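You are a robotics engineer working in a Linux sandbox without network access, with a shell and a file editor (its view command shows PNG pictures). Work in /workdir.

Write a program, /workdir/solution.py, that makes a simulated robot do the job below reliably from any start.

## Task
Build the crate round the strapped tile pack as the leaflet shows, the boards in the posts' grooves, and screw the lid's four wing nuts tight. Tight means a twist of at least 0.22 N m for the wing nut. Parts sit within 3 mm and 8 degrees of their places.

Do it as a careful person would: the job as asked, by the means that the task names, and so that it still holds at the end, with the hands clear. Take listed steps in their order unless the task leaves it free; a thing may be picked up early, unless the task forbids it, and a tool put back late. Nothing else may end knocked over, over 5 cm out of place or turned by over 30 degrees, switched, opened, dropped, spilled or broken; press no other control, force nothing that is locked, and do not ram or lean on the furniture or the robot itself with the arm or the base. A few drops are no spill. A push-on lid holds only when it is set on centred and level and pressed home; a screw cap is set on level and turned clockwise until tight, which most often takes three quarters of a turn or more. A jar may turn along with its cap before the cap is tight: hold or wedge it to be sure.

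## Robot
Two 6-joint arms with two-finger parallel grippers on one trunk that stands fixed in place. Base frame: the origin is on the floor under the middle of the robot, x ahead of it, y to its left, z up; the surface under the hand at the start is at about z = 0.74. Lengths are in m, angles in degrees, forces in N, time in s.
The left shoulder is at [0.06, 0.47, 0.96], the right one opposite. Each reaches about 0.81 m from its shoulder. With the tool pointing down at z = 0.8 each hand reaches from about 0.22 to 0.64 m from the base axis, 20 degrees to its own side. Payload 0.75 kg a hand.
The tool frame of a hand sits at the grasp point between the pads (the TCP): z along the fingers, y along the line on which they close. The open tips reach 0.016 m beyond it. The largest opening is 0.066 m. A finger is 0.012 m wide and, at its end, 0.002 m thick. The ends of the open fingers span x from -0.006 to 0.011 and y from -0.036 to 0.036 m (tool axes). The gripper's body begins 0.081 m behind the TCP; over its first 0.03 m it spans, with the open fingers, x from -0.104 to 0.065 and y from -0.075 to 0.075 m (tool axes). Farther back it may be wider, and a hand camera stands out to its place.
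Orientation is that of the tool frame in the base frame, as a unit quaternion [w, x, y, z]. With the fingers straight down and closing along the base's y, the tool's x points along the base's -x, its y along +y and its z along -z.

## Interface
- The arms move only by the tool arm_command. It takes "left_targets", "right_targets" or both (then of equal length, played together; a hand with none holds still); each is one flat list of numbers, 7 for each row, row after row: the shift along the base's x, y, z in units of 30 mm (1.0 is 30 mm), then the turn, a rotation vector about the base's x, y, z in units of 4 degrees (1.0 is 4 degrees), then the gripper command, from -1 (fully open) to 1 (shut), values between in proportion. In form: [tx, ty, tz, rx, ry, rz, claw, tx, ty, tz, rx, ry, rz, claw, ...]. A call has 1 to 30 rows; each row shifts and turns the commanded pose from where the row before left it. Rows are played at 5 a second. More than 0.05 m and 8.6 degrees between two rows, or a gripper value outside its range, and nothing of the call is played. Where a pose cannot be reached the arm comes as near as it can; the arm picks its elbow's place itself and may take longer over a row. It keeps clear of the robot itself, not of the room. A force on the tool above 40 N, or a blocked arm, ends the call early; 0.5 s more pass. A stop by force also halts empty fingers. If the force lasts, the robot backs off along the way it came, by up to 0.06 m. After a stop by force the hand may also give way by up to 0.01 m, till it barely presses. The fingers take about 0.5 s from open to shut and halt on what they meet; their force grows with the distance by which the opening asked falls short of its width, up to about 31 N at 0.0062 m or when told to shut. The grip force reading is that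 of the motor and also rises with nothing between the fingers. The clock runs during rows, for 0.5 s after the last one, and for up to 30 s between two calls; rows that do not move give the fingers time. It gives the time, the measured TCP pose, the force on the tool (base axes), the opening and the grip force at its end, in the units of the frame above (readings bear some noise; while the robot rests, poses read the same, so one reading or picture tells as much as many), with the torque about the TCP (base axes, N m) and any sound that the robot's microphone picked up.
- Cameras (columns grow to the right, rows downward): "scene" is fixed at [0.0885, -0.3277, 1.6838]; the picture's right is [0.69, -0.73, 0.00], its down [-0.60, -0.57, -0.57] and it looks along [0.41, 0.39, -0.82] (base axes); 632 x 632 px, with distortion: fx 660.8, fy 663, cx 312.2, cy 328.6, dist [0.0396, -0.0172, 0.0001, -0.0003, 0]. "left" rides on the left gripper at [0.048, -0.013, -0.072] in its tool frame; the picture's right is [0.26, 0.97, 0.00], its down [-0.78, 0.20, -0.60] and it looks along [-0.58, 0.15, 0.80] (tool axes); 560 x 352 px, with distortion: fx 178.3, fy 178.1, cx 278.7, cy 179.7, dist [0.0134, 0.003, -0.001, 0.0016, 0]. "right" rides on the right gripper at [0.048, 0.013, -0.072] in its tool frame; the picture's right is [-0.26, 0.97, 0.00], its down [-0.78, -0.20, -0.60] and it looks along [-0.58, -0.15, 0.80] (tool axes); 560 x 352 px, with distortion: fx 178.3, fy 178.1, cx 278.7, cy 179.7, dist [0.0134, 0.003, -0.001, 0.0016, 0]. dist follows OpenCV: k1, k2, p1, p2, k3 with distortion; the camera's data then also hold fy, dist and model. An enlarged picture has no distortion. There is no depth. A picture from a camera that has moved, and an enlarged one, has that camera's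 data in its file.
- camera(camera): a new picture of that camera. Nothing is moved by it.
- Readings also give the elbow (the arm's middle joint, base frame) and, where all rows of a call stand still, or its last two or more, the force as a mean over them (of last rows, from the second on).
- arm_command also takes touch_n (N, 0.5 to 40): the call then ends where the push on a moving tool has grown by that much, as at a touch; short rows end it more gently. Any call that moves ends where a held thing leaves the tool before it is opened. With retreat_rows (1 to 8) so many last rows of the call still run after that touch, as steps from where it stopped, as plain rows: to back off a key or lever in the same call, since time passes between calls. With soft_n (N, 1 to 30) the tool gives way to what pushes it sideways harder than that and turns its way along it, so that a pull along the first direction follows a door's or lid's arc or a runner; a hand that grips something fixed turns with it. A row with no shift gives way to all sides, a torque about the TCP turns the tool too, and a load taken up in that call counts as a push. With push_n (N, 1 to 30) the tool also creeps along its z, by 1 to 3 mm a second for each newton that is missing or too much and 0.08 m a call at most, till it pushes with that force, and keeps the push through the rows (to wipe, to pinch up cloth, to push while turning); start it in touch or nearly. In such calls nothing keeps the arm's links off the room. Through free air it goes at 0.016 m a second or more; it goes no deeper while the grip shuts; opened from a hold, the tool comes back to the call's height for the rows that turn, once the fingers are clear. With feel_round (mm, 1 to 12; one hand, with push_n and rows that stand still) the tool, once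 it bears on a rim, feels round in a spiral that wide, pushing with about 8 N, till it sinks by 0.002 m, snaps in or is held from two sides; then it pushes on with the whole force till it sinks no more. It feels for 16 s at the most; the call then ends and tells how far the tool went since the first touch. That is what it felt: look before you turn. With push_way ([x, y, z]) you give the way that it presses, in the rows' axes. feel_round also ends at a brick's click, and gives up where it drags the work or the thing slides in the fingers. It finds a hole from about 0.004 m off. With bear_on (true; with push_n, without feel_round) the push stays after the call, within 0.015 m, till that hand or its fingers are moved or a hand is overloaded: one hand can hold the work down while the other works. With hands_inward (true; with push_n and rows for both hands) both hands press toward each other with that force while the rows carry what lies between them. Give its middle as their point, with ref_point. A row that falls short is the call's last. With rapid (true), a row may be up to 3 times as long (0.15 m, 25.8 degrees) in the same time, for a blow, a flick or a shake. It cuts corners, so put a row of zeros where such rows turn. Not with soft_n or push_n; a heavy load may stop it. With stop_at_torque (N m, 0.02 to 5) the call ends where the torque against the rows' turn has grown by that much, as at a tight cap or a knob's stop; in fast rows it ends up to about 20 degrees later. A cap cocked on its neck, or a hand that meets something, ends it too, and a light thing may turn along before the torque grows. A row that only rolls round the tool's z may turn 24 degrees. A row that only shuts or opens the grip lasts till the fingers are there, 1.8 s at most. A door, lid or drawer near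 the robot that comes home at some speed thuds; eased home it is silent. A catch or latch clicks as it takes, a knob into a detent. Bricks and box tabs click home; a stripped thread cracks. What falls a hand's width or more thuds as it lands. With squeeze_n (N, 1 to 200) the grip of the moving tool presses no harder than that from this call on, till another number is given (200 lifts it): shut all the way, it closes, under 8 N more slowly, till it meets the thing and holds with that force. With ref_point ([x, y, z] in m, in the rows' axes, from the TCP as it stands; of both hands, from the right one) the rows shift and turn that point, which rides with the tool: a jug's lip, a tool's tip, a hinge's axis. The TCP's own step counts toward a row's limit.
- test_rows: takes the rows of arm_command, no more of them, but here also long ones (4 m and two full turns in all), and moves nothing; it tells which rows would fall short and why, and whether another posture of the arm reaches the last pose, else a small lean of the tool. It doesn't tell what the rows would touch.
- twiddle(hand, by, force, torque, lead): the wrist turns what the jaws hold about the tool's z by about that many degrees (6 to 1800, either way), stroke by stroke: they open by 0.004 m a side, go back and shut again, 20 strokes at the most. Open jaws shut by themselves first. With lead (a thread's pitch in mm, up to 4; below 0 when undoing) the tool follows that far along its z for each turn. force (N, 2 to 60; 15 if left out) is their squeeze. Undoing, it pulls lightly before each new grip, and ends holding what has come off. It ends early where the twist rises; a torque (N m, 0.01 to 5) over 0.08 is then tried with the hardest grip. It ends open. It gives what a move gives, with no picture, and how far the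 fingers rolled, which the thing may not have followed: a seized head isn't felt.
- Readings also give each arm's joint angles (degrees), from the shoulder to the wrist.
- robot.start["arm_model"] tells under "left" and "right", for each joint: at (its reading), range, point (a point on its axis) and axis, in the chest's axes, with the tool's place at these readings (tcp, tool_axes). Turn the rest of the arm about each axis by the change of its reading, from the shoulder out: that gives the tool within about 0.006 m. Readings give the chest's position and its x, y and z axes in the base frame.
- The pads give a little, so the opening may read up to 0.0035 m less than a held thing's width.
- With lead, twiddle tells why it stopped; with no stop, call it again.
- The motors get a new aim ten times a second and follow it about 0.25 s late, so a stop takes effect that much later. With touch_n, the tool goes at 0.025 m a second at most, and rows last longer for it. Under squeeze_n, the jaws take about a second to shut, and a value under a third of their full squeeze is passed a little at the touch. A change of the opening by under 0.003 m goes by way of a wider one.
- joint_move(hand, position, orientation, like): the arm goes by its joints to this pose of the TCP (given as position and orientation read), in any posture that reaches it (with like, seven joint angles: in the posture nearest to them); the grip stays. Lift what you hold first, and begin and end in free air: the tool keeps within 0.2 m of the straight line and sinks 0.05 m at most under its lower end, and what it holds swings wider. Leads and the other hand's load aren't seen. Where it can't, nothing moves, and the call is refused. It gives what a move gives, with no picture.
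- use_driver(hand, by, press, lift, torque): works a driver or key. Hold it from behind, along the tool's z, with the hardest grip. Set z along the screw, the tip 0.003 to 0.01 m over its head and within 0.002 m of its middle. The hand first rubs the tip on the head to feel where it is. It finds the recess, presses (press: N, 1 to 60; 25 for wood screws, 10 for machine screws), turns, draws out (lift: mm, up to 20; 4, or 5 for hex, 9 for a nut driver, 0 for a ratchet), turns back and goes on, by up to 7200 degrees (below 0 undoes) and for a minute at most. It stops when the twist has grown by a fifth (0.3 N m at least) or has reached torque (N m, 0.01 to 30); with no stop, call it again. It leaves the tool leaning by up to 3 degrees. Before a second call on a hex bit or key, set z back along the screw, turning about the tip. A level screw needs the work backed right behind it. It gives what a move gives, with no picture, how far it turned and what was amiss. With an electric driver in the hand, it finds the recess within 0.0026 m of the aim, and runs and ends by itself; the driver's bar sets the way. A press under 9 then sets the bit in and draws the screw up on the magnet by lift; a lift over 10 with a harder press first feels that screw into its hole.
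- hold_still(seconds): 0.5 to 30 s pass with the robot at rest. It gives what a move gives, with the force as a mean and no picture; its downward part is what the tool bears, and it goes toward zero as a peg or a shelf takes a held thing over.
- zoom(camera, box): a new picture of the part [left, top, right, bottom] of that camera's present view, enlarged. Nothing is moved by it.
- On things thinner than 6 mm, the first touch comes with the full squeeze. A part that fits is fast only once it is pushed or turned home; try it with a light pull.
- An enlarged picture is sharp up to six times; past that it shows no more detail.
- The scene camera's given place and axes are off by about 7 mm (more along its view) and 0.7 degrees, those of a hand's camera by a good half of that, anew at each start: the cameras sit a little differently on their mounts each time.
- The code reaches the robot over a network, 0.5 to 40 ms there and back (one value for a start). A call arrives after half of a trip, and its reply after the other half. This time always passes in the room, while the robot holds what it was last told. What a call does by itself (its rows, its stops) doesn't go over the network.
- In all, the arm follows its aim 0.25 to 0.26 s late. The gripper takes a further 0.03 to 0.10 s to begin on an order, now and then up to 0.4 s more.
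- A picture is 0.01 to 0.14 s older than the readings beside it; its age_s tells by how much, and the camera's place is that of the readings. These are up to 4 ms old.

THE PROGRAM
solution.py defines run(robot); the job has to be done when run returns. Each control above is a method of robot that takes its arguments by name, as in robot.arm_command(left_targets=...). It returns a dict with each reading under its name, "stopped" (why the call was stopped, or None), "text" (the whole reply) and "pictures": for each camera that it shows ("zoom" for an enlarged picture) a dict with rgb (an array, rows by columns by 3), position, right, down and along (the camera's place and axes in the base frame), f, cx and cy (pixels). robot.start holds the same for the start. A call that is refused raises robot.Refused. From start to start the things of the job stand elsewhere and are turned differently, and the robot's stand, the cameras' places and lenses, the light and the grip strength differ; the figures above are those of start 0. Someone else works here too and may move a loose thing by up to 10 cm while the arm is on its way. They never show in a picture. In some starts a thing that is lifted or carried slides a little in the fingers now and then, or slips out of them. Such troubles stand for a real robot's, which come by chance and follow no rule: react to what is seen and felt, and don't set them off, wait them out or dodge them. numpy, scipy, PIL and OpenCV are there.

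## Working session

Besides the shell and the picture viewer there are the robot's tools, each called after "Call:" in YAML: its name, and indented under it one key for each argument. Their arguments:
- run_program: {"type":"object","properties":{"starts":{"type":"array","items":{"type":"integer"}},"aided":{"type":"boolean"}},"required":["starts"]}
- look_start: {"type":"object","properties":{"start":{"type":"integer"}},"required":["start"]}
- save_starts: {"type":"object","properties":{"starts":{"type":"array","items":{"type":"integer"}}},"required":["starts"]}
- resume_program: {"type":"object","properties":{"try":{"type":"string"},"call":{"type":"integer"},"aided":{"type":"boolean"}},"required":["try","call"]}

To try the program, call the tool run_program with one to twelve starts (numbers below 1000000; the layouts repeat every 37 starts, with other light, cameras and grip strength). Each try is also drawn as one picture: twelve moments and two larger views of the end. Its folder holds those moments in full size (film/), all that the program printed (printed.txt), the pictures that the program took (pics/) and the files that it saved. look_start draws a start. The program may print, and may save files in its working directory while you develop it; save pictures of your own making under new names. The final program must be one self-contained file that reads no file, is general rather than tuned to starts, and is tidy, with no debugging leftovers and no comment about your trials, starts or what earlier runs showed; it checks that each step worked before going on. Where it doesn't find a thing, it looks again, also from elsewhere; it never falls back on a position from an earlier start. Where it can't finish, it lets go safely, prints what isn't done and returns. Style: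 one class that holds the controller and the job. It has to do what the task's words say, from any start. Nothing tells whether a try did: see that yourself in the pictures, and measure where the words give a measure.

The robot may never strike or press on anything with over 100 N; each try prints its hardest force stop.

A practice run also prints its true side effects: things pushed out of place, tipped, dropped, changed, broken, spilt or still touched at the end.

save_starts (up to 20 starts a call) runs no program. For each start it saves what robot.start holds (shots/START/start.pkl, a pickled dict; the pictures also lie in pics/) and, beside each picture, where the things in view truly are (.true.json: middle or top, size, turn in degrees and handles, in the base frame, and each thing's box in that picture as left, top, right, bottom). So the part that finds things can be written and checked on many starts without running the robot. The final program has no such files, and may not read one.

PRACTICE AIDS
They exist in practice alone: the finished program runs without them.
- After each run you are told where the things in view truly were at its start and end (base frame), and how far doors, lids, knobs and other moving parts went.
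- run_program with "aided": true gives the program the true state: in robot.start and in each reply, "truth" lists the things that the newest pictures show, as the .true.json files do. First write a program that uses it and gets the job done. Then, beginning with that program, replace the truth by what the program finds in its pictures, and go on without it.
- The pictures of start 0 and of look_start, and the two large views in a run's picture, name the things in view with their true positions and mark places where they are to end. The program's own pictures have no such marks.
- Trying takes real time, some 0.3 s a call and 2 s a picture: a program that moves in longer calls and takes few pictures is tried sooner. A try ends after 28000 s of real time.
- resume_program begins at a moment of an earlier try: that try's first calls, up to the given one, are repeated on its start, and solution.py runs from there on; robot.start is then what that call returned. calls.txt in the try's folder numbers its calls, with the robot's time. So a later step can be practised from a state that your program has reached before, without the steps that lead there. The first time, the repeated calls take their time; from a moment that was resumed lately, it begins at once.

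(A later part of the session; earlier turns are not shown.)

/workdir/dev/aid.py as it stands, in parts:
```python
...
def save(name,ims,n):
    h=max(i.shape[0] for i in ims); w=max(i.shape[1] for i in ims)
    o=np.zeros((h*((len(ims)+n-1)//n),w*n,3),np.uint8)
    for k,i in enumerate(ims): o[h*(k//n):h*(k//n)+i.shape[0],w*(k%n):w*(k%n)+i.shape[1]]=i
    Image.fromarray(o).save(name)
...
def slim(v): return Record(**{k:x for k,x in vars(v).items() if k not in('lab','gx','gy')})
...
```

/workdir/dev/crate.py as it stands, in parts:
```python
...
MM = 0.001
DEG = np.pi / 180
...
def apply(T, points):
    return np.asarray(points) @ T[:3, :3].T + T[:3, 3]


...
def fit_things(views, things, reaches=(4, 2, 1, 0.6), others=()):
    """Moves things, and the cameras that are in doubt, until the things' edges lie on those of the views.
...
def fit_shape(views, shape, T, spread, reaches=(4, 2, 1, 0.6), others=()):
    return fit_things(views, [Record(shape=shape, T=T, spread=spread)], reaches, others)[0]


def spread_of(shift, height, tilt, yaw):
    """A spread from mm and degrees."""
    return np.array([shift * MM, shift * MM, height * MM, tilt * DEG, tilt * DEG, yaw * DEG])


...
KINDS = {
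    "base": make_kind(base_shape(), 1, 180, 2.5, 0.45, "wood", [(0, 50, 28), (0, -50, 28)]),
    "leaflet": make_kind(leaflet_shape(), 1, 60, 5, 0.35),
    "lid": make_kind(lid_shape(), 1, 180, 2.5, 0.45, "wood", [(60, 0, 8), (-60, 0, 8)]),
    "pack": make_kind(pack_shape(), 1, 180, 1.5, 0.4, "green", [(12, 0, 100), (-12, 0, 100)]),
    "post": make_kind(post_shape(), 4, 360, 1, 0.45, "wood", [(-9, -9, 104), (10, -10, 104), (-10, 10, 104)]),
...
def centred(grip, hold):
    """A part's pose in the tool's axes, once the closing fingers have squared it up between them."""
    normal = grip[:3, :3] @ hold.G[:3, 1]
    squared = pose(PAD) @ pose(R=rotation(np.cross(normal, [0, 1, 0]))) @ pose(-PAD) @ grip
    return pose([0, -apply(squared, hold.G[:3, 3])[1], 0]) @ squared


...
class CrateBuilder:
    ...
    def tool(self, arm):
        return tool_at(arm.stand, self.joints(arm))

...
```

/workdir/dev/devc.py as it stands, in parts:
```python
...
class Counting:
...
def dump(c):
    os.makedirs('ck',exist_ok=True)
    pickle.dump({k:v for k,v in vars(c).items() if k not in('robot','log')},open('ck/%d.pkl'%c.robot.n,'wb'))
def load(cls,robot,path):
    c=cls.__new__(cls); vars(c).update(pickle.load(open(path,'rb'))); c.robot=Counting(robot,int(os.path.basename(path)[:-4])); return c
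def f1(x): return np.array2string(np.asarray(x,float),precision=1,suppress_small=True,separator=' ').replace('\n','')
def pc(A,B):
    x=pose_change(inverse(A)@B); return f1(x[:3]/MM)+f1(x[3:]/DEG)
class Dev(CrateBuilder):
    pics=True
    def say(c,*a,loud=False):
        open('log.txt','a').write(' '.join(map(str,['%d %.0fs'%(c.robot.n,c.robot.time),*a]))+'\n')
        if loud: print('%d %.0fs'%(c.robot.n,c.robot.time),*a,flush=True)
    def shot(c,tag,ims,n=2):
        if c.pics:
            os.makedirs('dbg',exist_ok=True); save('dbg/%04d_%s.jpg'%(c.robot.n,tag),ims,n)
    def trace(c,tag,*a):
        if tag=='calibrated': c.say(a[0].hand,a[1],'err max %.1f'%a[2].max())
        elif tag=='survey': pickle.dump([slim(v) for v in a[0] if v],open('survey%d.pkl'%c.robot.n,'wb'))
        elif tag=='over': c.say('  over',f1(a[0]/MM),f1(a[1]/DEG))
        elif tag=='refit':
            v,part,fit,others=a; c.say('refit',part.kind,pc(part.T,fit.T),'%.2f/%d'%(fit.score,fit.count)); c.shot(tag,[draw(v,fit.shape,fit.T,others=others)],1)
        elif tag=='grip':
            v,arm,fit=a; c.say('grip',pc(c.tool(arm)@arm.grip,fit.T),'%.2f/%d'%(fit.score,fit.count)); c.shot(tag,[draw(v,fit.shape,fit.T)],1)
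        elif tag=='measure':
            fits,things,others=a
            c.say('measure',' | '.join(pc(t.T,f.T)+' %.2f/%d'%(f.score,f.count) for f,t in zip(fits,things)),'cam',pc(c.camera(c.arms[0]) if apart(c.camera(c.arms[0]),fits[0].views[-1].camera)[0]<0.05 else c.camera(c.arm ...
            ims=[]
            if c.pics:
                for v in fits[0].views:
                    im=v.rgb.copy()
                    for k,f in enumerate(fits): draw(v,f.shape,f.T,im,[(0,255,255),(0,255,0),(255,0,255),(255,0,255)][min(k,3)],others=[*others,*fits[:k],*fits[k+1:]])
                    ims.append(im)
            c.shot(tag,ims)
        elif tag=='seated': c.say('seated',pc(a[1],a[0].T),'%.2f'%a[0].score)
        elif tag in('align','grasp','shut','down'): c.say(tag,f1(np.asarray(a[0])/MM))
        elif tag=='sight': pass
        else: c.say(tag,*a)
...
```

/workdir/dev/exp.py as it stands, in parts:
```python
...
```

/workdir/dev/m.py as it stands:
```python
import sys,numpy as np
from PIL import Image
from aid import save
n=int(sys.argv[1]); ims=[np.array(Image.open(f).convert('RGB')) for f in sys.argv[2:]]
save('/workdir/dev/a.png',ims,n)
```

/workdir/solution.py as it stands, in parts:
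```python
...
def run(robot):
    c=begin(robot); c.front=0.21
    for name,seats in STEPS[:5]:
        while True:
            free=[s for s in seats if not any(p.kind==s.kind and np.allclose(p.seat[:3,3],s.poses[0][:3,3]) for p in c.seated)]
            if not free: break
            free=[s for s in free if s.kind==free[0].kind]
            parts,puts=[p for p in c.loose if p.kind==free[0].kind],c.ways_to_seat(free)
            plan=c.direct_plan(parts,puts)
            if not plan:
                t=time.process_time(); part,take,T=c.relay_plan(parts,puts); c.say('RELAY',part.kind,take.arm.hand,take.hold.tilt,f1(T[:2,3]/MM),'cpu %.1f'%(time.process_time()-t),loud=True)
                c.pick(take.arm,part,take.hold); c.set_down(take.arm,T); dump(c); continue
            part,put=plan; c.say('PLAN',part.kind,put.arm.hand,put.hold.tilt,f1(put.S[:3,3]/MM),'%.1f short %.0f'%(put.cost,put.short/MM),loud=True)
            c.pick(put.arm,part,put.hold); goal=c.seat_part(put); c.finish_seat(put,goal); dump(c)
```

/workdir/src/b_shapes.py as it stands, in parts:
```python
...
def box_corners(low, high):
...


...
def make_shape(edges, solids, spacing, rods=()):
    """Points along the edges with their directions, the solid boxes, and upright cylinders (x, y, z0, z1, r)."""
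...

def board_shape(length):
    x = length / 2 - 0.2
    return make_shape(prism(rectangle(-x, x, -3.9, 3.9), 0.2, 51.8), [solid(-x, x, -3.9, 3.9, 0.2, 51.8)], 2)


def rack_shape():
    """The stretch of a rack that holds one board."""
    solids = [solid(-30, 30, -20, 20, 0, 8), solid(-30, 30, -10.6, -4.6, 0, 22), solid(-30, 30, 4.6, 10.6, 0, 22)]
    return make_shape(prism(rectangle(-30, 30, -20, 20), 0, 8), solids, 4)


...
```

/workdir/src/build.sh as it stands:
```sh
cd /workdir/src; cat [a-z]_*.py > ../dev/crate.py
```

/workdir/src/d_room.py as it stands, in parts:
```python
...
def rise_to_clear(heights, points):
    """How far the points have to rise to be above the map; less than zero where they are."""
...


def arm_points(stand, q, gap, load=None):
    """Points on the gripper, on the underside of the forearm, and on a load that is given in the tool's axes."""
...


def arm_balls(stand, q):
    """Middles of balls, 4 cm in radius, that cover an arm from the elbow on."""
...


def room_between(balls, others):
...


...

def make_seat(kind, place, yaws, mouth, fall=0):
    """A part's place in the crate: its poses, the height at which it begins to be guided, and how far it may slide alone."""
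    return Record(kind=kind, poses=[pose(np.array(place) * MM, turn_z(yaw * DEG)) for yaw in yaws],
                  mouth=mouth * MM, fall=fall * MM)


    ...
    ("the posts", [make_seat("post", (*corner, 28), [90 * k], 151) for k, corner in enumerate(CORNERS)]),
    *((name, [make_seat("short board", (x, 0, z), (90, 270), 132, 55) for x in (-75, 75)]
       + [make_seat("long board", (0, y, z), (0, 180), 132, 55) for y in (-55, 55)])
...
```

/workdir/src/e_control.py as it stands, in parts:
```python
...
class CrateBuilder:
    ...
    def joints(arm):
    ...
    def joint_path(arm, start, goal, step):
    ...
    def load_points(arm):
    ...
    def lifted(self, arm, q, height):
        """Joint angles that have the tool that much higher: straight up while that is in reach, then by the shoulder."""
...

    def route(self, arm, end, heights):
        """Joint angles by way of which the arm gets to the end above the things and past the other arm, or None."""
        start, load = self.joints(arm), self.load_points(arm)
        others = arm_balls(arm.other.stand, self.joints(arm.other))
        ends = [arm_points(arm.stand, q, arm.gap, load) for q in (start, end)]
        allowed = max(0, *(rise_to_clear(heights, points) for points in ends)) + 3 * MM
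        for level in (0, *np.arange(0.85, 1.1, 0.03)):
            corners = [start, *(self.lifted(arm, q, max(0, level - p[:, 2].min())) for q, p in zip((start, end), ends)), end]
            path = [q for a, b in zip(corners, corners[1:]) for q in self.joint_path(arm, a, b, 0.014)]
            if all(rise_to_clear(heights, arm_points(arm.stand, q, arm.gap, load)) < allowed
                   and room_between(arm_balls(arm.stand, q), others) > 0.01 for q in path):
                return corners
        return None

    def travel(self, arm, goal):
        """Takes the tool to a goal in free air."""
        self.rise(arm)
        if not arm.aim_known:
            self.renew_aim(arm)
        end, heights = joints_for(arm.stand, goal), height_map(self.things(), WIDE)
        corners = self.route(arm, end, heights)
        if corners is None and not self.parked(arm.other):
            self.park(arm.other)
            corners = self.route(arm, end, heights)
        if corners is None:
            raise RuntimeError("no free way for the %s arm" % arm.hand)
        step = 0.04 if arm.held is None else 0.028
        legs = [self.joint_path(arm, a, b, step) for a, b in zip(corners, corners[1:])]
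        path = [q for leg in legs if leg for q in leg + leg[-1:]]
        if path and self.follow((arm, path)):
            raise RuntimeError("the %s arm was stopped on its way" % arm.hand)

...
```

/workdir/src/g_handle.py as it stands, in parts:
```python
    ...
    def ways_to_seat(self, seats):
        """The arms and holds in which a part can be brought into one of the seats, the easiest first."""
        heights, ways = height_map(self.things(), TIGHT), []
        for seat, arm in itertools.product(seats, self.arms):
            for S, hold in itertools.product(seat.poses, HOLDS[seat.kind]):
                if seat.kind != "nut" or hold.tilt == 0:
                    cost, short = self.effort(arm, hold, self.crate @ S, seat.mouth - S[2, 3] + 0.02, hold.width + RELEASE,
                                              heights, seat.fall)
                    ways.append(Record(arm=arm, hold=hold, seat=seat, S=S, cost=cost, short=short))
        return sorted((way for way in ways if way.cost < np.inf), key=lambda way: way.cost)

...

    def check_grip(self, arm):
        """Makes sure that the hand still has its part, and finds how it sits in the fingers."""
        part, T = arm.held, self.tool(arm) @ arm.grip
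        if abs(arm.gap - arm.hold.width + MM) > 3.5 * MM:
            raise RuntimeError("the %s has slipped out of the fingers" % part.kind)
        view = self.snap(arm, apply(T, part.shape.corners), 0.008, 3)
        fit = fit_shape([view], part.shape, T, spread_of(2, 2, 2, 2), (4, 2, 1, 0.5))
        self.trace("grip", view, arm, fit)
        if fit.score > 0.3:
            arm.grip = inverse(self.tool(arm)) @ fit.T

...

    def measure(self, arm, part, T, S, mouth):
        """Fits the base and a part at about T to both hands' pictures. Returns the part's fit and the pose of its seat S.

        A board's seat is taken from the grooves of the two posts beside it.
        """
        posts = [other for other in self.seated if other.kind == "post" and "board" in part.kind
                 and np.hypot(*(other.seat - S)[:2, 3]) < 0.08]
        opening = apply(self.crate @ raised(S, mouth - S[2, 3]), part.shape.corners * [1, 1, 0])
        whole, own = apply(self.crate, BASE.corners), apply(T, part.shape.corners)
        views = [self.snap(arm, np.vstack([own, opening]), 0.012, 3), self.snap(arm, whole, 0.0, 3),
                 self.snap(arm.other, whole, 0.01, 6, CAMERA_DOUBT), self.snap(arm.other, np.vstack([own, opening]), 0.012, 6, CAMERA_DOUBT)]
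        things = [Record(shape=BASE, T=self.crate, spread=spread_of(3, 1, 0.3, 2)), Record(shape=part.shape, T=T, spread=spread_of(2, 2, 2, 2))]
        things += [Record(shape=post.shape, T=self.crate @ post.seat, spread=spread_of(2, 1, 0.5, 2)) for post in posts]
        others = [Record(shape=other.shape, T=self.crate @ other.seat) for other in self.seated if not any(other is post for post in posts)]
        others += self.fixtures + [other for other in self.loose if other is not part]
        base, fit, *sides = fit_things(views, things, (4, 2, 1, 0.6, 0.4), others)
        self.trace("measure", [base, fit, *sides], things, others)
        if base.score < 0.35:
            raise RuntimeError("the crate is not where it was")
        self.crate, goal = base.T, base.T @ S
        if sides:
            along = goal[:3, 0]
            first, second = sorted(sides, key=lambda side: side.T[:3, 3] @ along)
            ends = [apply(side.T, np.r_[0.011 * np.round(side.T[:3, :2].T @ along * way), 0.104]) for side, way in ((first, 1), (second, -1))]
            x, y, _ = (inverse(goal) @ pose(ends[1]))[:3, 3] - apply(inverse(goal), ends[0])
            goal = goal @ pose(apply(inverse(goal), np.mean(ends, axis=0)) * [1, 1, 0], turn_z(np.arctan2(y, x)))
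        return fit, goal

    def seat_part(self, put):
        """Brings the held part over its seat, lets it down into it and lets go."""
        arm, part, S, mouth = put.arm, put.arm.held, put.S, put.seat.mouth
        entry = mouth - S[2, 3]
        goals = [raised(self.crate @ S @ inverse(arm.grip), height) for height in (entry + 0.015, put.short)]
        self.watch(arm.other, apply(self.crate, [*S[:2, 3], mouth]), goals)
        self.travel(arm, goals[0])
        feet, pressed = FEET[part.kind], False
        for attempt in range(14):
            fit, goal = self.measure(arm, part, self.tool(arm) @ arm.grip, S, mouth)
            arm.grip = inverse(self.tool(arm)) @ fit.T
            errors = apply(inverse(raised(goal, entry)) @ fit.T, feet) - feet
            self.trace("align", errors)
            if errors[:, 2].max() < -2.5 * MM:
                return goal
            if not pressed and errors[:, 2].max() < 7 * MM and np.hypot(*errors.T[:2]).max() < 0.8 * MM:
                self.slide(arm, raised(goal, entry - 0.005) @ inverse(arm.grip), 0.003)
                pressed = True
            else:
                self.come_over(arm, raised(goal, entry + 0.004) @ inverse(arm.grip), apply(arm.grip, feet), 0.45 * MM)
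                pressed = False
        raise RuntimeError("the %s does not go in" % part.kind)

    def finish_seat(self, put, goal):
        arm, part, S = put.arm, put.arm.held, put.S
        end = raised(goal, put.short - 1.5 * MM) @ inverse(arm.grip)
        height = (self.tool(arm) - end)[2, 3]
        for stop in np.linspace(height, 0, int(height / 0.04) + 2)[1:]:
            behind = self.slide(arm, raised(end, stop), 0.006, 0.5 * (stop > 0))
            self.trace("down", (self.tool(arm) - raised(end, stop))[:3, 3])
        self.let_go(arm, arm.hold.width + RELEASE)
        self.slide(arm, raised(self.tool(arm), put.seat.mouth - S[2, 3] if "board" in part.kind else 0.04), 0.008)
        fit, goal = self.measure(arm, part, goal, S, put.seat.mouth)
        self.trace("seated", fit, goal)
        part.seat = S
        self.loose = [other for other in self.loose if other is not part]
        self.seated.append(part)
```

Call:
resume_program:
  try: "022_start10"
  call: 324

```text
start 10: the program crashed; ended at 601 s after 176 calls; force stops 0; side effects: cr short2 is still touched; picture: runs/023_start10/film.png
truly, at the start (base frame, m): crate base middle [0.288, -0.018, 0.815], turned 84.0 degrees; strapped tile pack middle [0.513, 0.381, 0.79], turned 6.0 degrees; grooved post middle [0.309, 0.151, 0.792], turned -102.0 degrees; grooved post middle [0.337, 0.266, 0.792], turned -144.0 degrees; grooved post middle [0.558, 0.097, 0.792], turned -120.0 degrees; grooved post middle [0.255, 0.135, 0.792], turned 94.0 degrees; long side board middle [0.424, 0.242, 0.774], turned -70.0 degrees; long side board middle [0.462, 0.256, 0.774], turned -70.0 degrees; long side board middle [0.499, 0.269, 0.774], turned -70.0 degrees; long side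 board middle [0.537, 0.282, 0.774], turned -70.0 degrees; short side board middle [0.361, -0.321, 0.774], turned 12.0 degrees; short side board middle [0.352, -0.282, 0.774], turned 12.0 degrees; short side board middle [0.344, -0.243, 0.774], turned 12.0 degrees; short side board middle [0.335, -0.204, 0.774], turned 12.0 degrees; crate lid middle [0.476, -0.036, 0.756], turned 92.0 degrees; wing nut middle [0.483, -0.3, 0.75], turned 30.0 degrees
truly, at the end (base frame, m): crate base middle [0.288, -0.017, 0.815], turned 85.0 degrees; strapped tile pack middle [0.289, -0.018, 0.818], turned -95.0 degrees; grooved post middle [0.35, 0.053, 0.82], turned 175.0 degrees; grooved post middle [0.241, 0.063, 0.82], turned -95.0 degrees; grooved post middle [0.226, -0.086, 0.82], turned -5.0 degrees; grooved post middle [0.336, -0.096, 0.82], turned 84.0 degrees; long side board middle [0.424, 0.242, 0.774], turned -70.0 degrees; long side board middle [0.462, 0.256, 0.774], turned -70.0 degrees; long side board middle [0.499, 0.269, 0.774], turned -70.0 degrees; long side board middle [0.537, 0.282, 0.774], turned -70.0 degrees; short side board middle [0.361, -0.321, 0.774], turned 12.0 degrees; short side board middle [0.352, -0.282, 0.774], turned 12.0 degrees; short side board middle [0.282, -0.09, 0.897], turned 174.0 degrees; short side board middle [0.335, -0.204, 0.774], turned 12.0 degrees; crate lid middle [0.476, -0.036, 0.756], turned 92.0 degrees; wing nut middle [0.483, -0.3, 0.75], turned 30.0 degrees
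324 398s RELAY post left 30 [ 265. -170.] cpu 1.1
345 433s PLAN post right 0 [-75.  55.  28.] 0.0 short 0
384 485s PLAN short board right 0 [-75.   0.  28.] 2.2 short 44
Traceback (most recent call last):
  File "solution.py", line 16, in run
    c.pick(put.arm,part,put.hold); goal=c.seat_part(put); c.finish_seat(put,goal); dump(c)
                                        ~~~~~~~~~~~^^^^^
  File "/workdir/dev/crate.py", line 1303, in seat_part
    raise RuntimeError("the %s does not go in" % part.kind)
RuntimeError: the short board does not go in
```

```bash
cd /workdir; grep -E "PLAN|RELAY|align|seated|stopped|shut" $(ls -d runs/* | tail -1)/log.txt | cut -c1-160 | head -100
```

```text
324 398s RELAY post left 30 [ 265. -170.] cpu 1.1
330 407s shut 28.9
345 433s PLAN post right 0 [-75.  55.  28.] 0.0 short 0
353 449s shut 28.9
362 465s align [[ 0.2 -0.9 13.9]]
370 473s align [[0.3 0.4 4.6]]
375 475s align [[ 0.  -0.7 -6.9]]
384 485s seated [-0.2 -0.8  0.1][-0.1 -0.1  0. ] 0.63
384 485s PLAN short board right 0 [-75.   0.  28.] 2.2 short 44
393 499s shut 7.3
403 514s align [[ 0.4  2.5 16.7] [ 0.4  2.1 16. ]]
410 520s align [[-0.6  1.5  1.7] [-0.6  2.7  1.4]]
418 527s align [[-0.5 -0.4  4.6] [-0.5  0.   4.2]]
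423 530s align [[-0.6 -1.7  0.3] [-0.6 -1.6 -0.9]]
433 541s align [[-0.4  0.2  2.8] [-0.4 -0.3  3.1]]
438 543s align [[ 0.2  0.5 -3.2] [ 0.2 -0.5 -0.8]]
447 552s align [[ 0.8 -1.3  3.2] [ 0.8 -1.2  4.7]]
456 562s align [[-0.5 -0.1  5.1] [-0.5  0.1  4.9]]
461 564s align [[-0.5 -0.6  0.1] [-0.5 -1.  -1. ]]
468 570s align [[-0.4 -0.9  3.3] [-0.4 -0.6  3.5]]
475 576s align [[-0.2 -0.1  3.6] [-0.2 -0.5  3.5]]
480 578s align [[-0.1  1.2 -2. ] [-0.1  0.2 -1.1]]
488 586s align [[-0.1 -3.3  2.8] [-0.1 -2.5  4.5]]
499 599s align [[-0.5  0.   4.6] [-0.5  0.2  4.6]]
```

```bash
cd /workdir/runs/023_start10; sed -n '/^403/,/^461.*align/p' log.txt | cut -c1-260; cd dbg; python /workdir/dev/m.py 1 0418* 0423*
```

```text
403 514s measure [ 0.7 -0.7 -1. ][-0.2 -0.   0.4] 0.64/777 | [ 0.2 -0.3  0.6][0.  0.8 0.2] 0.56/460 | [ 0.6 -0.7 -0.5][-0.3  0.1  0.6] 0.57/730 | [ 1.1 -0.5 -1.1][-0.2 -0.3  0.5] 0.69/523 cam [-0.1 -0.8  0.9][-0.1 -0.   0.1]
403 514s align [[ 0.4  2.5 16.7] [ 0.4  2.1 16. ]]
404 517s   over [[-0.8 -0.  -4. ] [-0.8  0.2 -3.9]] [-0.2 -0.1 -0.2]
405 518s   over [[ 1.2 -0.4  1.1] [ 1.2 -0.6  1.3]] [-0.  -0.1  0.1]
406 520s   over [[-0.3 -0.2 -0.4] [-0.3 -0.1 -0.1]] [-0.  -0.2 -0.1]
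410 520s measure [0.1 0.2 0.6][ 0. -0.  0.] 0.64/769 | [-0.1  2.6 -2.1][ 2.6 -0.1  0.4] 0.54/502 | [-0.3  0.8  0.9][-0.  -0.1  1.2] 0.55/679 | [-0.2 -1.1  0.6][-0.3 -0.  -0.1] 0.66/521 cam [-0.3 -0.4  0.6][-0.1 -0.1  0.1]
410 520s align [[-0.6  1.5  1.7] [-0.6  2.7  1.4]]
412 524s   over [[ 0.5  0.4 -0.6] [ 0.5  0.3 -1. ]] [-0.   0.3  0.1]
413 525s   over [[ 0.1 -1.  -0.5] [ 0.1 -1.1  0. ]] [-0.3 -0.4  0.1]
414 527s   over [[-0.1 -0.5 -0.2] [-0.1 -0.3 -0. ]] [ 0.1 -0.1 -0.1]
418 527s measure [ 0.1  0.3 -0.5][ 0. -0. -0.] 0.64/771 | [-0.   0.  -0.2][0.  0.1 0.1] 0.54/498 | [-0.6  0.9 -0.3][-0.1  0.1  1.1] 0.53/662 | [-0.5 -0.8 -0.4][-0.3 -0.   0. ] 0.65/526 cam [-0.2 -0.8  0.7][-0.  -0.1  0. ]
418 527s align [[-0.5 -0.4  4.6] [-0.5  0.   4.2]]
423 530s measure [ 0.  -0.6 -0.1][-0.1 -0.  -0. ] 0.62/816 | [-0.4 -0.3  0.2][-0.3  0.8  0.4] 0.49/496 | [-0.4 -0.1  0.2][0.3 0.3 0.6] 0.55/605 | [ 0.4 -0.8 -0. ][-0.5 -0.   0.1] 0.64/513 cam [-0.4 -0.9  0.4][-0.1 -0.   0.1]
423 530s align [[-0.6 -1.7  0.3] [-0.6 -1.6 -0.9]]
424 532s   over [[-1.1 -0.1  0.2] [-1.1 -0.3  0.3]] [ 0.  -0.1  0.1]
425 534s   over [[-0.4 -0.6  0.4] [-0.4 -0.6  0.3]] [0. 0. 0.]
426 536s   over [[-0.5  0.5  0.2] [-0.5  0.5 -0. ]] [0.1 0.1 0. ]
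427 537s   over [[-0.6  1.1  0.3] [-0.6  1.3  0.4]] [-0.  -0.  -0.2]
428 539s   over [[ 1.  -0.3  0.8] [ 1.  -0.1  0.5]] [-0.1  0.2 -0.1]
429 541s   over [[0.2 0.2 0.6] [0.2 0.  0.5]] [-0.   0.1  0.1]
433 541s measure [ 0.   0.3 -0. ][-0.  -0.1 -0. ] 0.64/766 | [ 0.   0.4 -0.6][ 0.2 -0.  -0.4] 0.52/496 | [-0.   0.7  0.1][-0.  -0.4  0.5] 0.54/653 | [-0.4 -0.9 -0.1][-0.2 -0.1  0.1] 0.67/532 cam [-0.6 -0.8  0.6][-0.  -0.1  0.2]
433 541s align [[-0.4  0.2  2.8] [-0.4 -0.3  3.1]]
438 543s measure [ 0.3 -0.2  0.2][0. 0. 0.] 0.63/774 | [ 0.7 -0.2 -0.2][-0.1 -1.7 -0. ] 0.52/494 | [1.1 0.2 0.2][ 0.1 -0.4 -3.5] 0.55/660 | [-0.  -0.5  0.4][-0.7 -0.1  0.1] 0.64/525 cam [ 0.2 -0.7  0.3][-0.  -0.   0.2]
438 543s align [[ 0.2  0.5 -3.2] [ 0.2 -0.5 -0.8]]
439 546s   over [[-0.8  0.1 -0.8] [-0.8  0.3 -0.6]] [-0.1 -0.1 -0.1]
440 547s   over [[ 0.3 -0.7 -0.2] [ 0.3 -0.4 -0.2]] [ 0.1 -0.  -0.2]
441 549s   over [[0.9 0.1 1.7] [0.9 0.2 1.9]] [ 0.  -0.1 -0.1]
442 551s   over [[-0.7  1.4  0.4] [-0.7  1.4  0.4]] [-0.   0.   0.1]
443 552s   over [[ 0.2  0.1  0.7] [ 0.1 -0.3  0.5]] [-0.   0.1  0.3]
447 552s measure [-0.3  0.1 -0. ][ 0.  0. -0.] 0.64/767 | [0.9 0.2 0.5][ 0.2 -0.8  0.3] 0.50/510 | [-0.7  0.7  0.3][-0.  -0.1 -0.4] 0.54/664 | [-0.3 -1.2  0. ][-0.3 -0.1  0.1] 0.65/526 cam [-0.1 -0.7  0.6][-0.  -0.   0.1]
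447 552s align [[ 0.8 -1.3  3.2] [ 0.8 -1.2  4.7]]
448 555s   over [[0.6 0.4 0.2] [0.5 0.1 0.1]] [0.1 0.1 0.2]
449 557s   over [[-0.7 -0.  -0.4] [-0.7  0.3 -0.3]] [ 0.  -0.1 -0.2]
450 558s   over [[ 0.7 -0.1  0.3] [ 0.7  0.1  0. ]] [-0.   0.2 -0.1]
451 560s   over [[ 0.6  0.1 -0.8] [ 0.6  0.2 -0.5]] [ 0.  -0.2 -0.1]
452 562s   over [[-0.4 -0.  -0.9] [-0.4  0.3 -0.6]] [ 0.1 -0.2 -0.2]
456 562s measure [-0.2  0.1 -0.1][0.  0.1 0.1] 0.63/779 | [ 0.  -0.   0.2][-0. -0. -0.] 0.51/512 | [-0.9  0.5  0.2][-0.2  0.3 -0.4] 0.50/725 | [-0.3 -1.  -0. ][-0.3 -0.   0.2] 0.66/524 cam [-0.2 -1.   0.7][-0.1 -0.1  0.1]
456 562s align [[-0.5 -0.1  5.1] [-0.5  0.1  4.9]]
461 564s measure [ 0.5 -0.1 -0.3][-0.  -0.1 -0. ] 0.63/830 | [-0.2 -0.2 -0.2][-0.1  0.5  0. ] 0.50/500 | [ 0.2  0.4 -0.1][ 0.2  0.1 -0.9] 0.52/677 | [-0.2 -0.3 -0.4][-0.3 -0.   0.2] 0.64/511 cam [-0.8 -0.9  0.6][-0.   0.1  0.3]
461 564s align [[-0.5 -0.6  0.1] [-0.5 -1.  -1. ]]
```

View /workdir/dev/a.png

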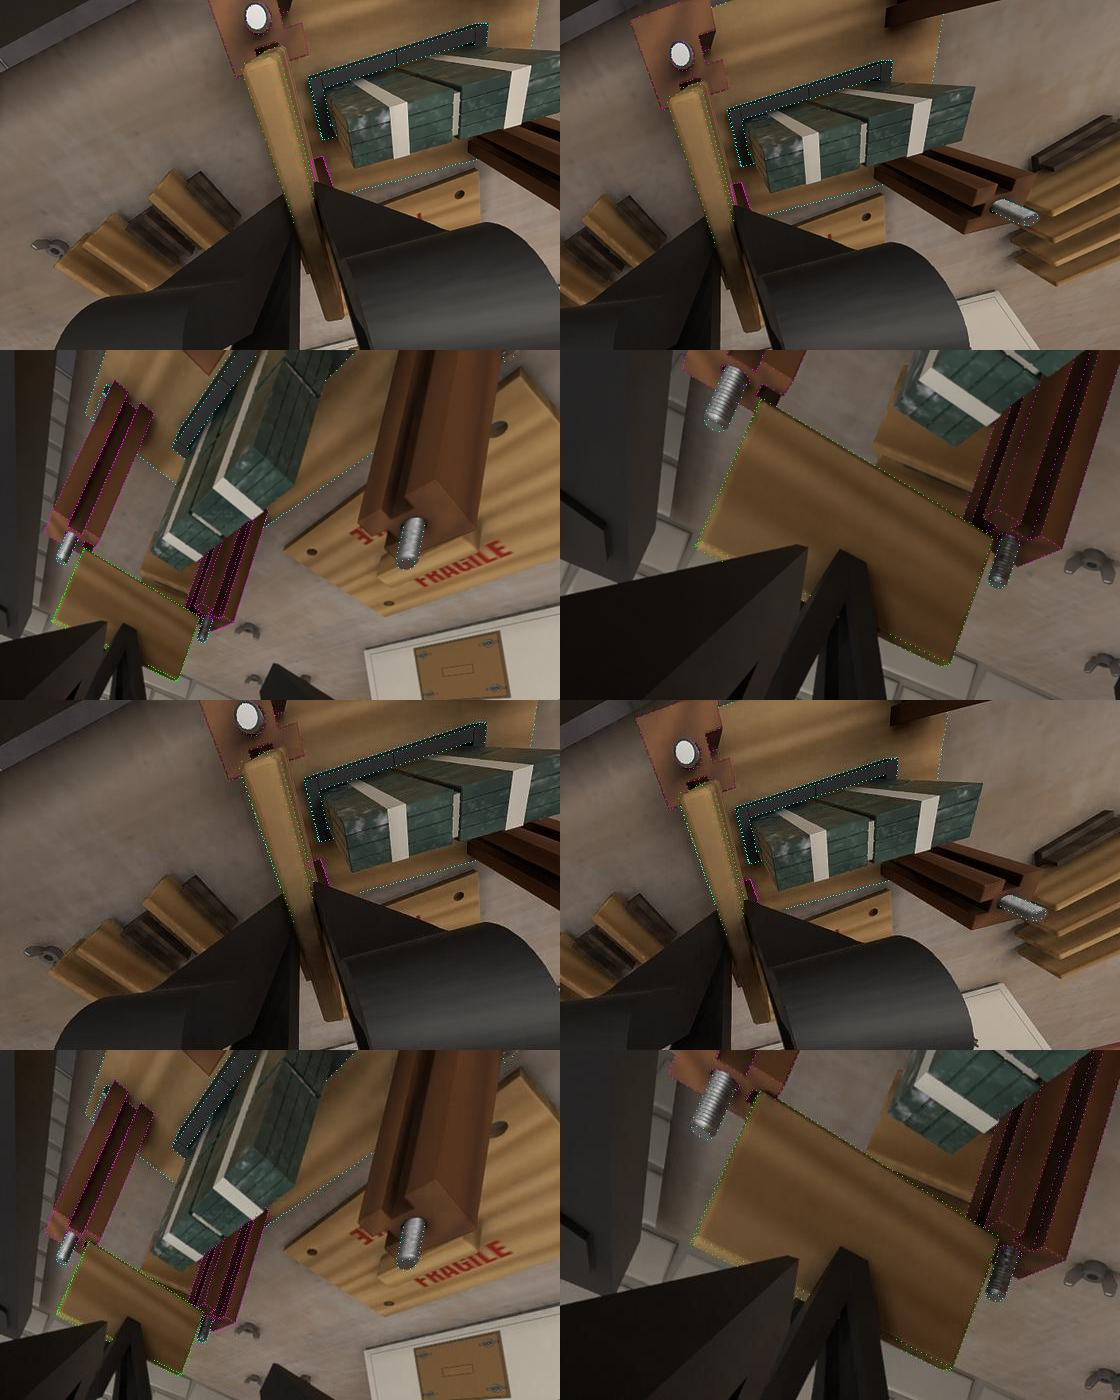

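```bash
cd /workdir/runs/023_start10; python - <<'E'
import sys; sys.path.insert(0,'/workdir/dev')
from aid import *
import glob
print(sorted(glob.glob('pics/*.png'))[20:40])
a=np.array(Image.open('dbg/0418_measure.jpg'))[0:200,200:360]
fs=sorted(glob.glob('pics/*.png'))
import json
ims=[cv2.resize(a,None,fx=4,fy=4,interpolation=cv2.INTER_CUBIC)]
best=min(fs,key=lambda f:np.abs(np.array(Image.open(f).convert('RGB'))[0:200,200:360].astype(int)-a).mean()); print(best)
ims.append(cv2.resize(np.array(Image.open(best).convert('RGB'))[0:200,200:360],None,fx=4,fy=4,interpolation=cv2.INTER_CUBIC))
save('/workdir/dev/a.png',ims,2)
E
```

```text
['pics/419_zoom.png', 'pics/425_zoom.png', 'pics/426_zoom.png', 'pics/427_zoom.png', 'pics/428_zoom.png', 'pics/432_zoom.png', 'pics/436_zoom.png', 'pics/441_zoom.png', 'pics/445_zoom.png', 'pics/446_zoom.png', 'pics/447_zoom.png', 'pics/448_zoom.png', 'pics/453_zoom.png', 'pics/454_zoom.png', 'pics/455_zoom.png', 'pics/456_zoom.png', 'pics/461_zoom.png', 'pics/462_zoom.png', 'pics/463_zoom.png', 'pics/464_zoom.png']
pics/461_zoom.png
```

View /workdir/dev/a.png

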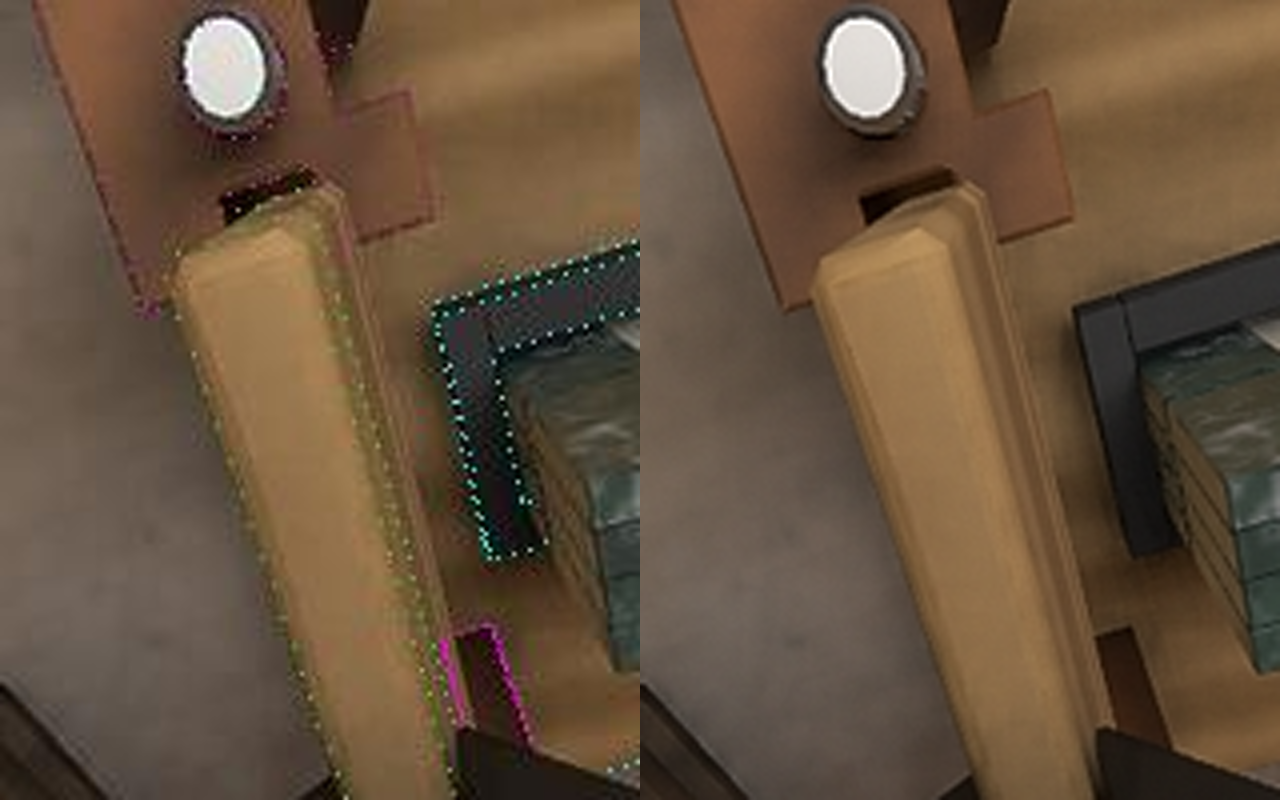

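```bash
cd /workdir/src; python - <<'E'
s=open('b_shapes.py').read()
old=s[s.index("def board_shape"):s.index("def rack_shape")]
new='''def board_shape(length, chamfer=1.2):
    low, high = np.array([-length / 2, -4, 0]), np.array([length / 2, 4, 52])
    edges, solids = [], []
    for inset in chamfer * (1 - np.eye(3)):
        corners = box_corners(low + inset, high - inset)
        edges += [(*a, *b) for a, b in itertools.combinations(corners, 2) if (a != b).sum() == 1 and inset[a != b] > 0]
        solids.append((*corners[0], *corners[-1]))
    return make_shape(edges, solids, 2.5)


'''
s=s.replace(old,new)
open('b_shapes.py','w').write(s)
s=open('g_handle.py').read()
s=s.replace('''    def check_grip(self, arm):''','''    def load(self, arm):
        """The held part as a thing to be fitted: it may have slid between the pads, but stays square to them."""
        across = np.abs(arm.hold.G[:3, 1])
        spread = np.r_[(2 - 1.7 * across) * MM, (0.15 + 2 * across) * DEG]
        return Record(shape=arm.held.shape, T=self.tool(arm) @ centred(arm.grip, arm.hold), spread=spread)

    def check_grip(self, arm):''')
s=s.replace("fit = fit_shape([view], part.shape, T, spread_of(2, 2, 2, 2), (4, 2, 1, 0.5))","fit = fit_things([view], [self.load(arm)], (4, 2, 1, 0.5))[0]")
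s=s.replace("def measure(self, arm, part, T, S, mouth):","def measure(self, arm, part, thing, S, mouth):").replace("apply(T, part.shape.corners)\n        views","apply(thing.T, part.shape.corners)\n        views")
s=s.replace("Record(shape=part.shape, T=T, spread=spread_of(2, 2, 2, 2))]","thing]")
s=s.replace("self.measure(arm, part, self.tool(arm) @ arm.grip, S, mouth)","self.measure(arm, part, self.load(arm), S, mouth)")
s=s.replace("self.measure(arm, part, goal, S, put.seat.mouth)","self.measure(arm, part, Record(shape=part.shape, T=goal, spread=spread_of(1, 2, 1, 1)), S, put.seat.mouth)")
s=s.replace('''        self.trace("measure", [base, fit, *sides], things, others)''','''        self.trace("measure", [base, fit, *sides], things, others, views, arm)''')
open('g_handle.py','w').write(s)
s=open('../dev/devc.py').read()
s=s.replace("fits,things,others=a\n","fits,things,others,views,arm=a\n            if c.keep: os.makedirs('ms',exist_ok=True); pickle.dump(dict(things=things,others=others,views=[slim(v) for v in views],tool=c.tool(arm),hold=arm.hold),open('ms/%d.pkl'%c.robot.n,'wb'))\n")
s=s.replace("    pics=True\n","    pics=True; keep=False\n")
s=s.replace("c.say('grip',pc(c.tool(arm)@arm.grip,fit.T)","c.say('grip',arm.hand,pc(c.load(arm).T,fit.T)")
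s=s.replace("c.robot=Counting(robot,int(os.path.basename(path)[:-4])); return c","c.robot=Counting(robot,int(os.path.basename(path)[:-4]))\n    for p in c.loose+c.seated: p.shape=KINDS[p.kind].shape\n    return c")
open('../dev/devc.py','w').write(s)
E
cd ..; sh src/build.sh; sed -i 's/c.front=0.21/c.front=0.21; Dev.keep=True/' solution.py; echo /workdir/runs/023_start10/ck/384.pkl > dev/resume.txt; python -c "import solution"
```

```text
(no output)
```

Call:
resume_program:
  try: "023_start10"
  call: 384

```text
start 10: the program crashed; ended at 610 s after 95 calls; force stops 0; side effects: cr base is still touched; cr post1 is still touched; cr post2 is still touched; cr long3 is still touched; picture: runs/024_start10/film.png
truly, at the start (base frame, m): crate base middle [0.288, -0.018, 0.815], turned 84.0 degrees; strapped tile pack middle [0.513, 0.381, 0.79], turned 6.0 degrees; grooved post middle [0.309, 0.151, 0.792], turned -102.0 degrees; grooved post middle [0.337, 0.266, 0.792], turned -144.0 degrees; grooved post middle [0.558, 0.097, 0.792], turned -120.0 degrees; grooved post middle [0.255, 0.135, 0.792], turned 94.0 degrees; long side board middle [0.424, 0.242, 0.774], turned -70.0 degrees; long side board middle [0.462, 0.256, 0.774], turned -70.0 degrees; long side board middle [0.499, 0.269, 0.774], turned -70.0 degrees; long side board middle [0.537, 0.282, 0.774], turned -70.0 degrees; short side board middle [0.361, -0.321, 0.774], turned 12.0 degrees; short side board middle [0.352, -0.282, 0.774], turned 12.0 degrees; short side board middle [0.344, -0.243, 0.774], turned 12.0 degrees; short side board middle [0.335, -0.204, 0.774], turned 12.0 degrees; crate lid middle [0.476, -0.036, 0.756], turned 92.0 degrees; wing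 nut middle [0.483, -0.3, 0.75], turned 30.0 degrees
truly, at the end (base frame, m): crate base middle [0.244, -0.053, 0.821], turned 90.0 degrees; strapped tile pack middle [0.244, -0.053, 0.823], turned -90.0 degrees; grooved post middle [0.298, 0.023, 0.829], turned -180.0 degrees; grooved post middle [0.189, 0.023, 0.821], turned -90.0 degrees; grooved post middle [0.19, -0.127, 0.821], turned 0.0 degrees; grooved post middle [0.298, -0.128, 0.829], turned 90.0 degrees; long side board middle [0.424, 0.242, 0.774], turned -70.0 degrees; long side board middle [0.462, 0.256, 0.774], turned -70.0 degrees; long side board middle [0.499, 0.269, 0.774], turned -70.0 degrees; long side board middle [0.297, 0.016, 0.917], turned 90.0 degrees; short side board middle [0.36, -0.321, 0.774], turned 12.0 degrees; short side board middle [0.246, 0.023, 0.799], turned 180.0 degrees; short side board middle [0.246, -0.127, 0.799], turned 179.0 degrees; short side board middle [0.335, -0.204, 0.774], turned 12.0 degrees; crate lid middle [0.476, -0.036, 0.756], turned 92.0 degrees; wing nut middle [0.483, -0.3, 0.75], turned 30.0 degrees
384 485s PLAN short board right 0 [-75.   0.  28.] 2.2 short 44
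423 531s PLAN short board right 10 [75.  0. 28.] 4.2 short 46
461 578s PLAN long board left 0 [ 0. 55. 28.] 0.0 short 0
Traceback (most recent call last):
  File "solution.py", line 16, in run
    c.pick(put.arm,part,put.hold); goal=c.seat_part(put); c.finish_seat(put,goal); dump(c)
                                        ~~~~~~~~~~~^^^^^
  File "/workdir/dev/crate.py", line 1302, in seat_part
    fit, goal = self.measure(arm, part, self.load(arm), S, mouth)
                ~~~~~~~~~~~~^^^^^^^^^^^^^^^^^^^^^^^^^^^^^^^^^^^^^
  File "/workdir/dev/crate.py", line 1283, in measure
    raise RuntimeError("the crate is not where it was")
RuntimeError: the crate is not where it was
```

```bash
cd /workdir; grep -E "PLAN|RELAY|align|seated|stopped|grip" $(ls -d runs/* | tail -1)/log.txt | cut -c1-160 | head -100
```

```text
384 485s PLAN short board right 0 [-75.   0.  28.] 2.2 short 44
396 502s grip right [ 0.5 -0.1 -0.7][ 0.2 -0.  -0.1] 0.53/102
403 515s align [[-1.4  3.2 15.7] [-1.4  4.7 16.1]]
410 520s align [[ 0.  -0.5  4.1] [ 0.  -0.1  3.7]]
415 522s align [[ 0.1 -0.2 -5.8] [ 0.1 -0.2 -5.7]]
423 531s seated [0.  1.4 0.2][1.8 0.3 0.1] 0.53
423 531s PLAN short board right 10 [75.  0. 28.] 4.2 short 46
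434 548s grip right [-0.2 -0.3  0.4][ 0.   0.2 -0.1] 0.52/169
441 561s align [[ 3.7  1.9 14.4] [ 3.7  2.1 14.5]]
448 567s align [[ 0.1 -0.1  2.8] [ 0.1 -0.   3. ]]
453 569s align [[-0.7 -1.  -2.7] [-0.7 -0.6 -2.9]]
461 578s seated [0.3 1.  0.7][ 1.1  0.  -0.3] 0.38
461 578s PLAN long board left 0 [ 0. 55. 28.] 0.0 short 0
472 595s grip left [-0.4  0.2  1.8][ 0.1 -1.1 -0.1] 0.47/131
```

```bash
cd /workdir/src; python - <<'E'
s=open('e_control.py').read()
old=s[s.index("    def route("):s.index("    def travel(")]
new='''    def route(self, arm, end, heights):
        """Joint angles by way of which the arm gets past the other arm and over the things, and down to the end; or None."""
        start, load = self.joints(arm), self.load_points(arm)
        others = arm_balls(arm.other.stand, self.joints(arm.other))
        ends = [(q, arm_points(arm.stand, q, arm.gap, load)) for q in (start, end)]
        for level in (0, *np.arange(0.85, 1.1, 0.03)):
            rises = [max(0, level - points[:, 2].min(), rise_to_clear(heights, points)) for _, points in ends]
            high = [self.lifted(arm, q, rise) for (q, _), rise in zip(ends, rises)]
            across = self.joint_path(arm, *high, 0.014)
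            if (all(rise_to_clear(heights, arm_points(arm.stand, q, arm.gap, load)) < 4 * MM for q in across)
                    and all(room_between(arm_balls(arm.stand, q), others) > 0.01 for q in [*across, end])):
                return [start, *high, *(self.lifted(arm, end, h) for h in np.arange(rises[1] - 0.04, 0.01, -0.04)), end]
        return None

'''
s=s.replace(old,new)
open('e_control.py','w').write(s)
s=open('g_handle.py').read()
s=s.replace("for height in (entry + 0.015, put.short)]","for height in (entry + put.seat.hover, put.short)]")
s=s.replace("seat.mouth - S[2, 3] + 0.02,","seat.mouth - S[2, 3] + seat.hover,")
open('g_handle.py','w').write(s)
s=open('d_room.py').read()
s=s.replace("mouth=mouth * MM, fall=fall * MM)","mouth=mouth * MM, hover=hover * MM, fall=fall * MM)").replace("mouth, fall=0):","mouth, hover=18, fall=0):").replace("132, 55)","132, 30, 55)")
open('d_room.py','w').write(s)
E
cd ..; sh src/build.sh; echo /workdir/runs/024_start10/ck/461.pkl > dev/resume.txt; python -c "import solution"
```

```text
(no output)
```

Call:
resume_program:
  try: "024_start10"
  call: 461

```text
start 10: the program ran to its end; ended at 978 s after 337 calls; force stops 0; side effects: none; picture: runs/025_start10/film.png
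truly, at the start (base frame, m): crate base middle [0.288, -0.018, 0.815], turned 84.0 degrees; strapped tile pack middle [0.513, 0.381, 0.79], turned 6.0 degrees; grooved post middle [0.309, 0.151, 0.792], turned -102.0 degrees; grooved post middle [0.337, 0.266, 0.792], turned -144.0 degrees; grooved post middle [0.558, 0.097, 0.792], turned -120.0 degrees; grooved post middle [0.255, 0.135, 0.792], turned 94.0 degrees; long side board middle [0.424, 0.242, 0.774], turned -70.0 degrees; long side board middle [0.462, 0.256, 0.774], turned -70.0 degrees; long side board middle [0.499, 0.269, 0.774], turned -70.0 degrees; long side board middle [0.537, 0.282, 0.774], turned -70.0 degrees; short side board middle [0.361, -0.321, 0.774], turned 12.0 degrees; short side board middle [0.352, -0.282, 0.774], turned 12.0 degrees; short side board middle [0.344, -0.243, 0.774], turned 12.0 degrees; short side board middle [0.335, -0.204, 0.774], turned 12.0 degrees; crate lid middle [0.476, -0.036, 0.756], turned 92.0 degrees; wing nut middle [0.483, -0.3, 0.75], turned 30.0 degrees
truly, at the end (base frame, m): crate base middle [0.288, -0.017, 0.815], turned 84.0 degrees; strapped tile pack middle [0.288, -0.018, 0.818], turned -96.0 degrees; grooved post middle [0.349, 0.052, 0.82], turned 179.0 degrees; grooved post middle [0.241, 0.063, 0.82], turned -96.0 degrees; grooved post middle [0.226, -0.086, 0.82], turned -2.0 degrees; grooved post middle [0.336, -0.097, 0.82], turned 85.0 degrees; long side board middle [0.233, -0.011, 0.846], turned 84.0 degrees; long side board middle [0.233, -0.011, 0.794], turned 84.0 degrees; short side board middle [0.295, 0.057, 0.846], turned 173.0 degrees; short side board middle [0.295, 0.057, 0.794], turned 173.0 degrees; short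 side board middle [0.281, -0.091, 0.794], turned 173.0 degrees; short side board middle [0.281, -0.091, 0.846], turned -7.0 degrees; crate lid middle [0.288, -0.017, 0.888], turned 85.0 degrees; wing nut middle [0.483, -0.3, 0.75], turned 30.0 degrees; wing nut middle [0.322, -0.378, 0.75], turned -171.0 degrees; wing nut middle [0.658, -0.359, 0.75], turned 165.0 degrees
461 577s PLAN long board left 0 [ 0. 55. 28.] 0.0 short 0
503 635s PLAN long board left -10 [  0. -55.  28.] 1.0 short 0
550 689s PLAN short board right 0 [-75.   0.  80.] 0.0 short 0
587 728s PLAN short board right -20 [75.  0. 80.] 2.2 short 0
672 818s PLAN long board left 0 [ 0. 55. 80.] 0.0 short 0
715 876s PLAN long board left 10 [  0. -55.  80.] 0.8 short 0
760 935s PLAN lid right 10 [  0.   0. 132.] 0.4 short 0
```

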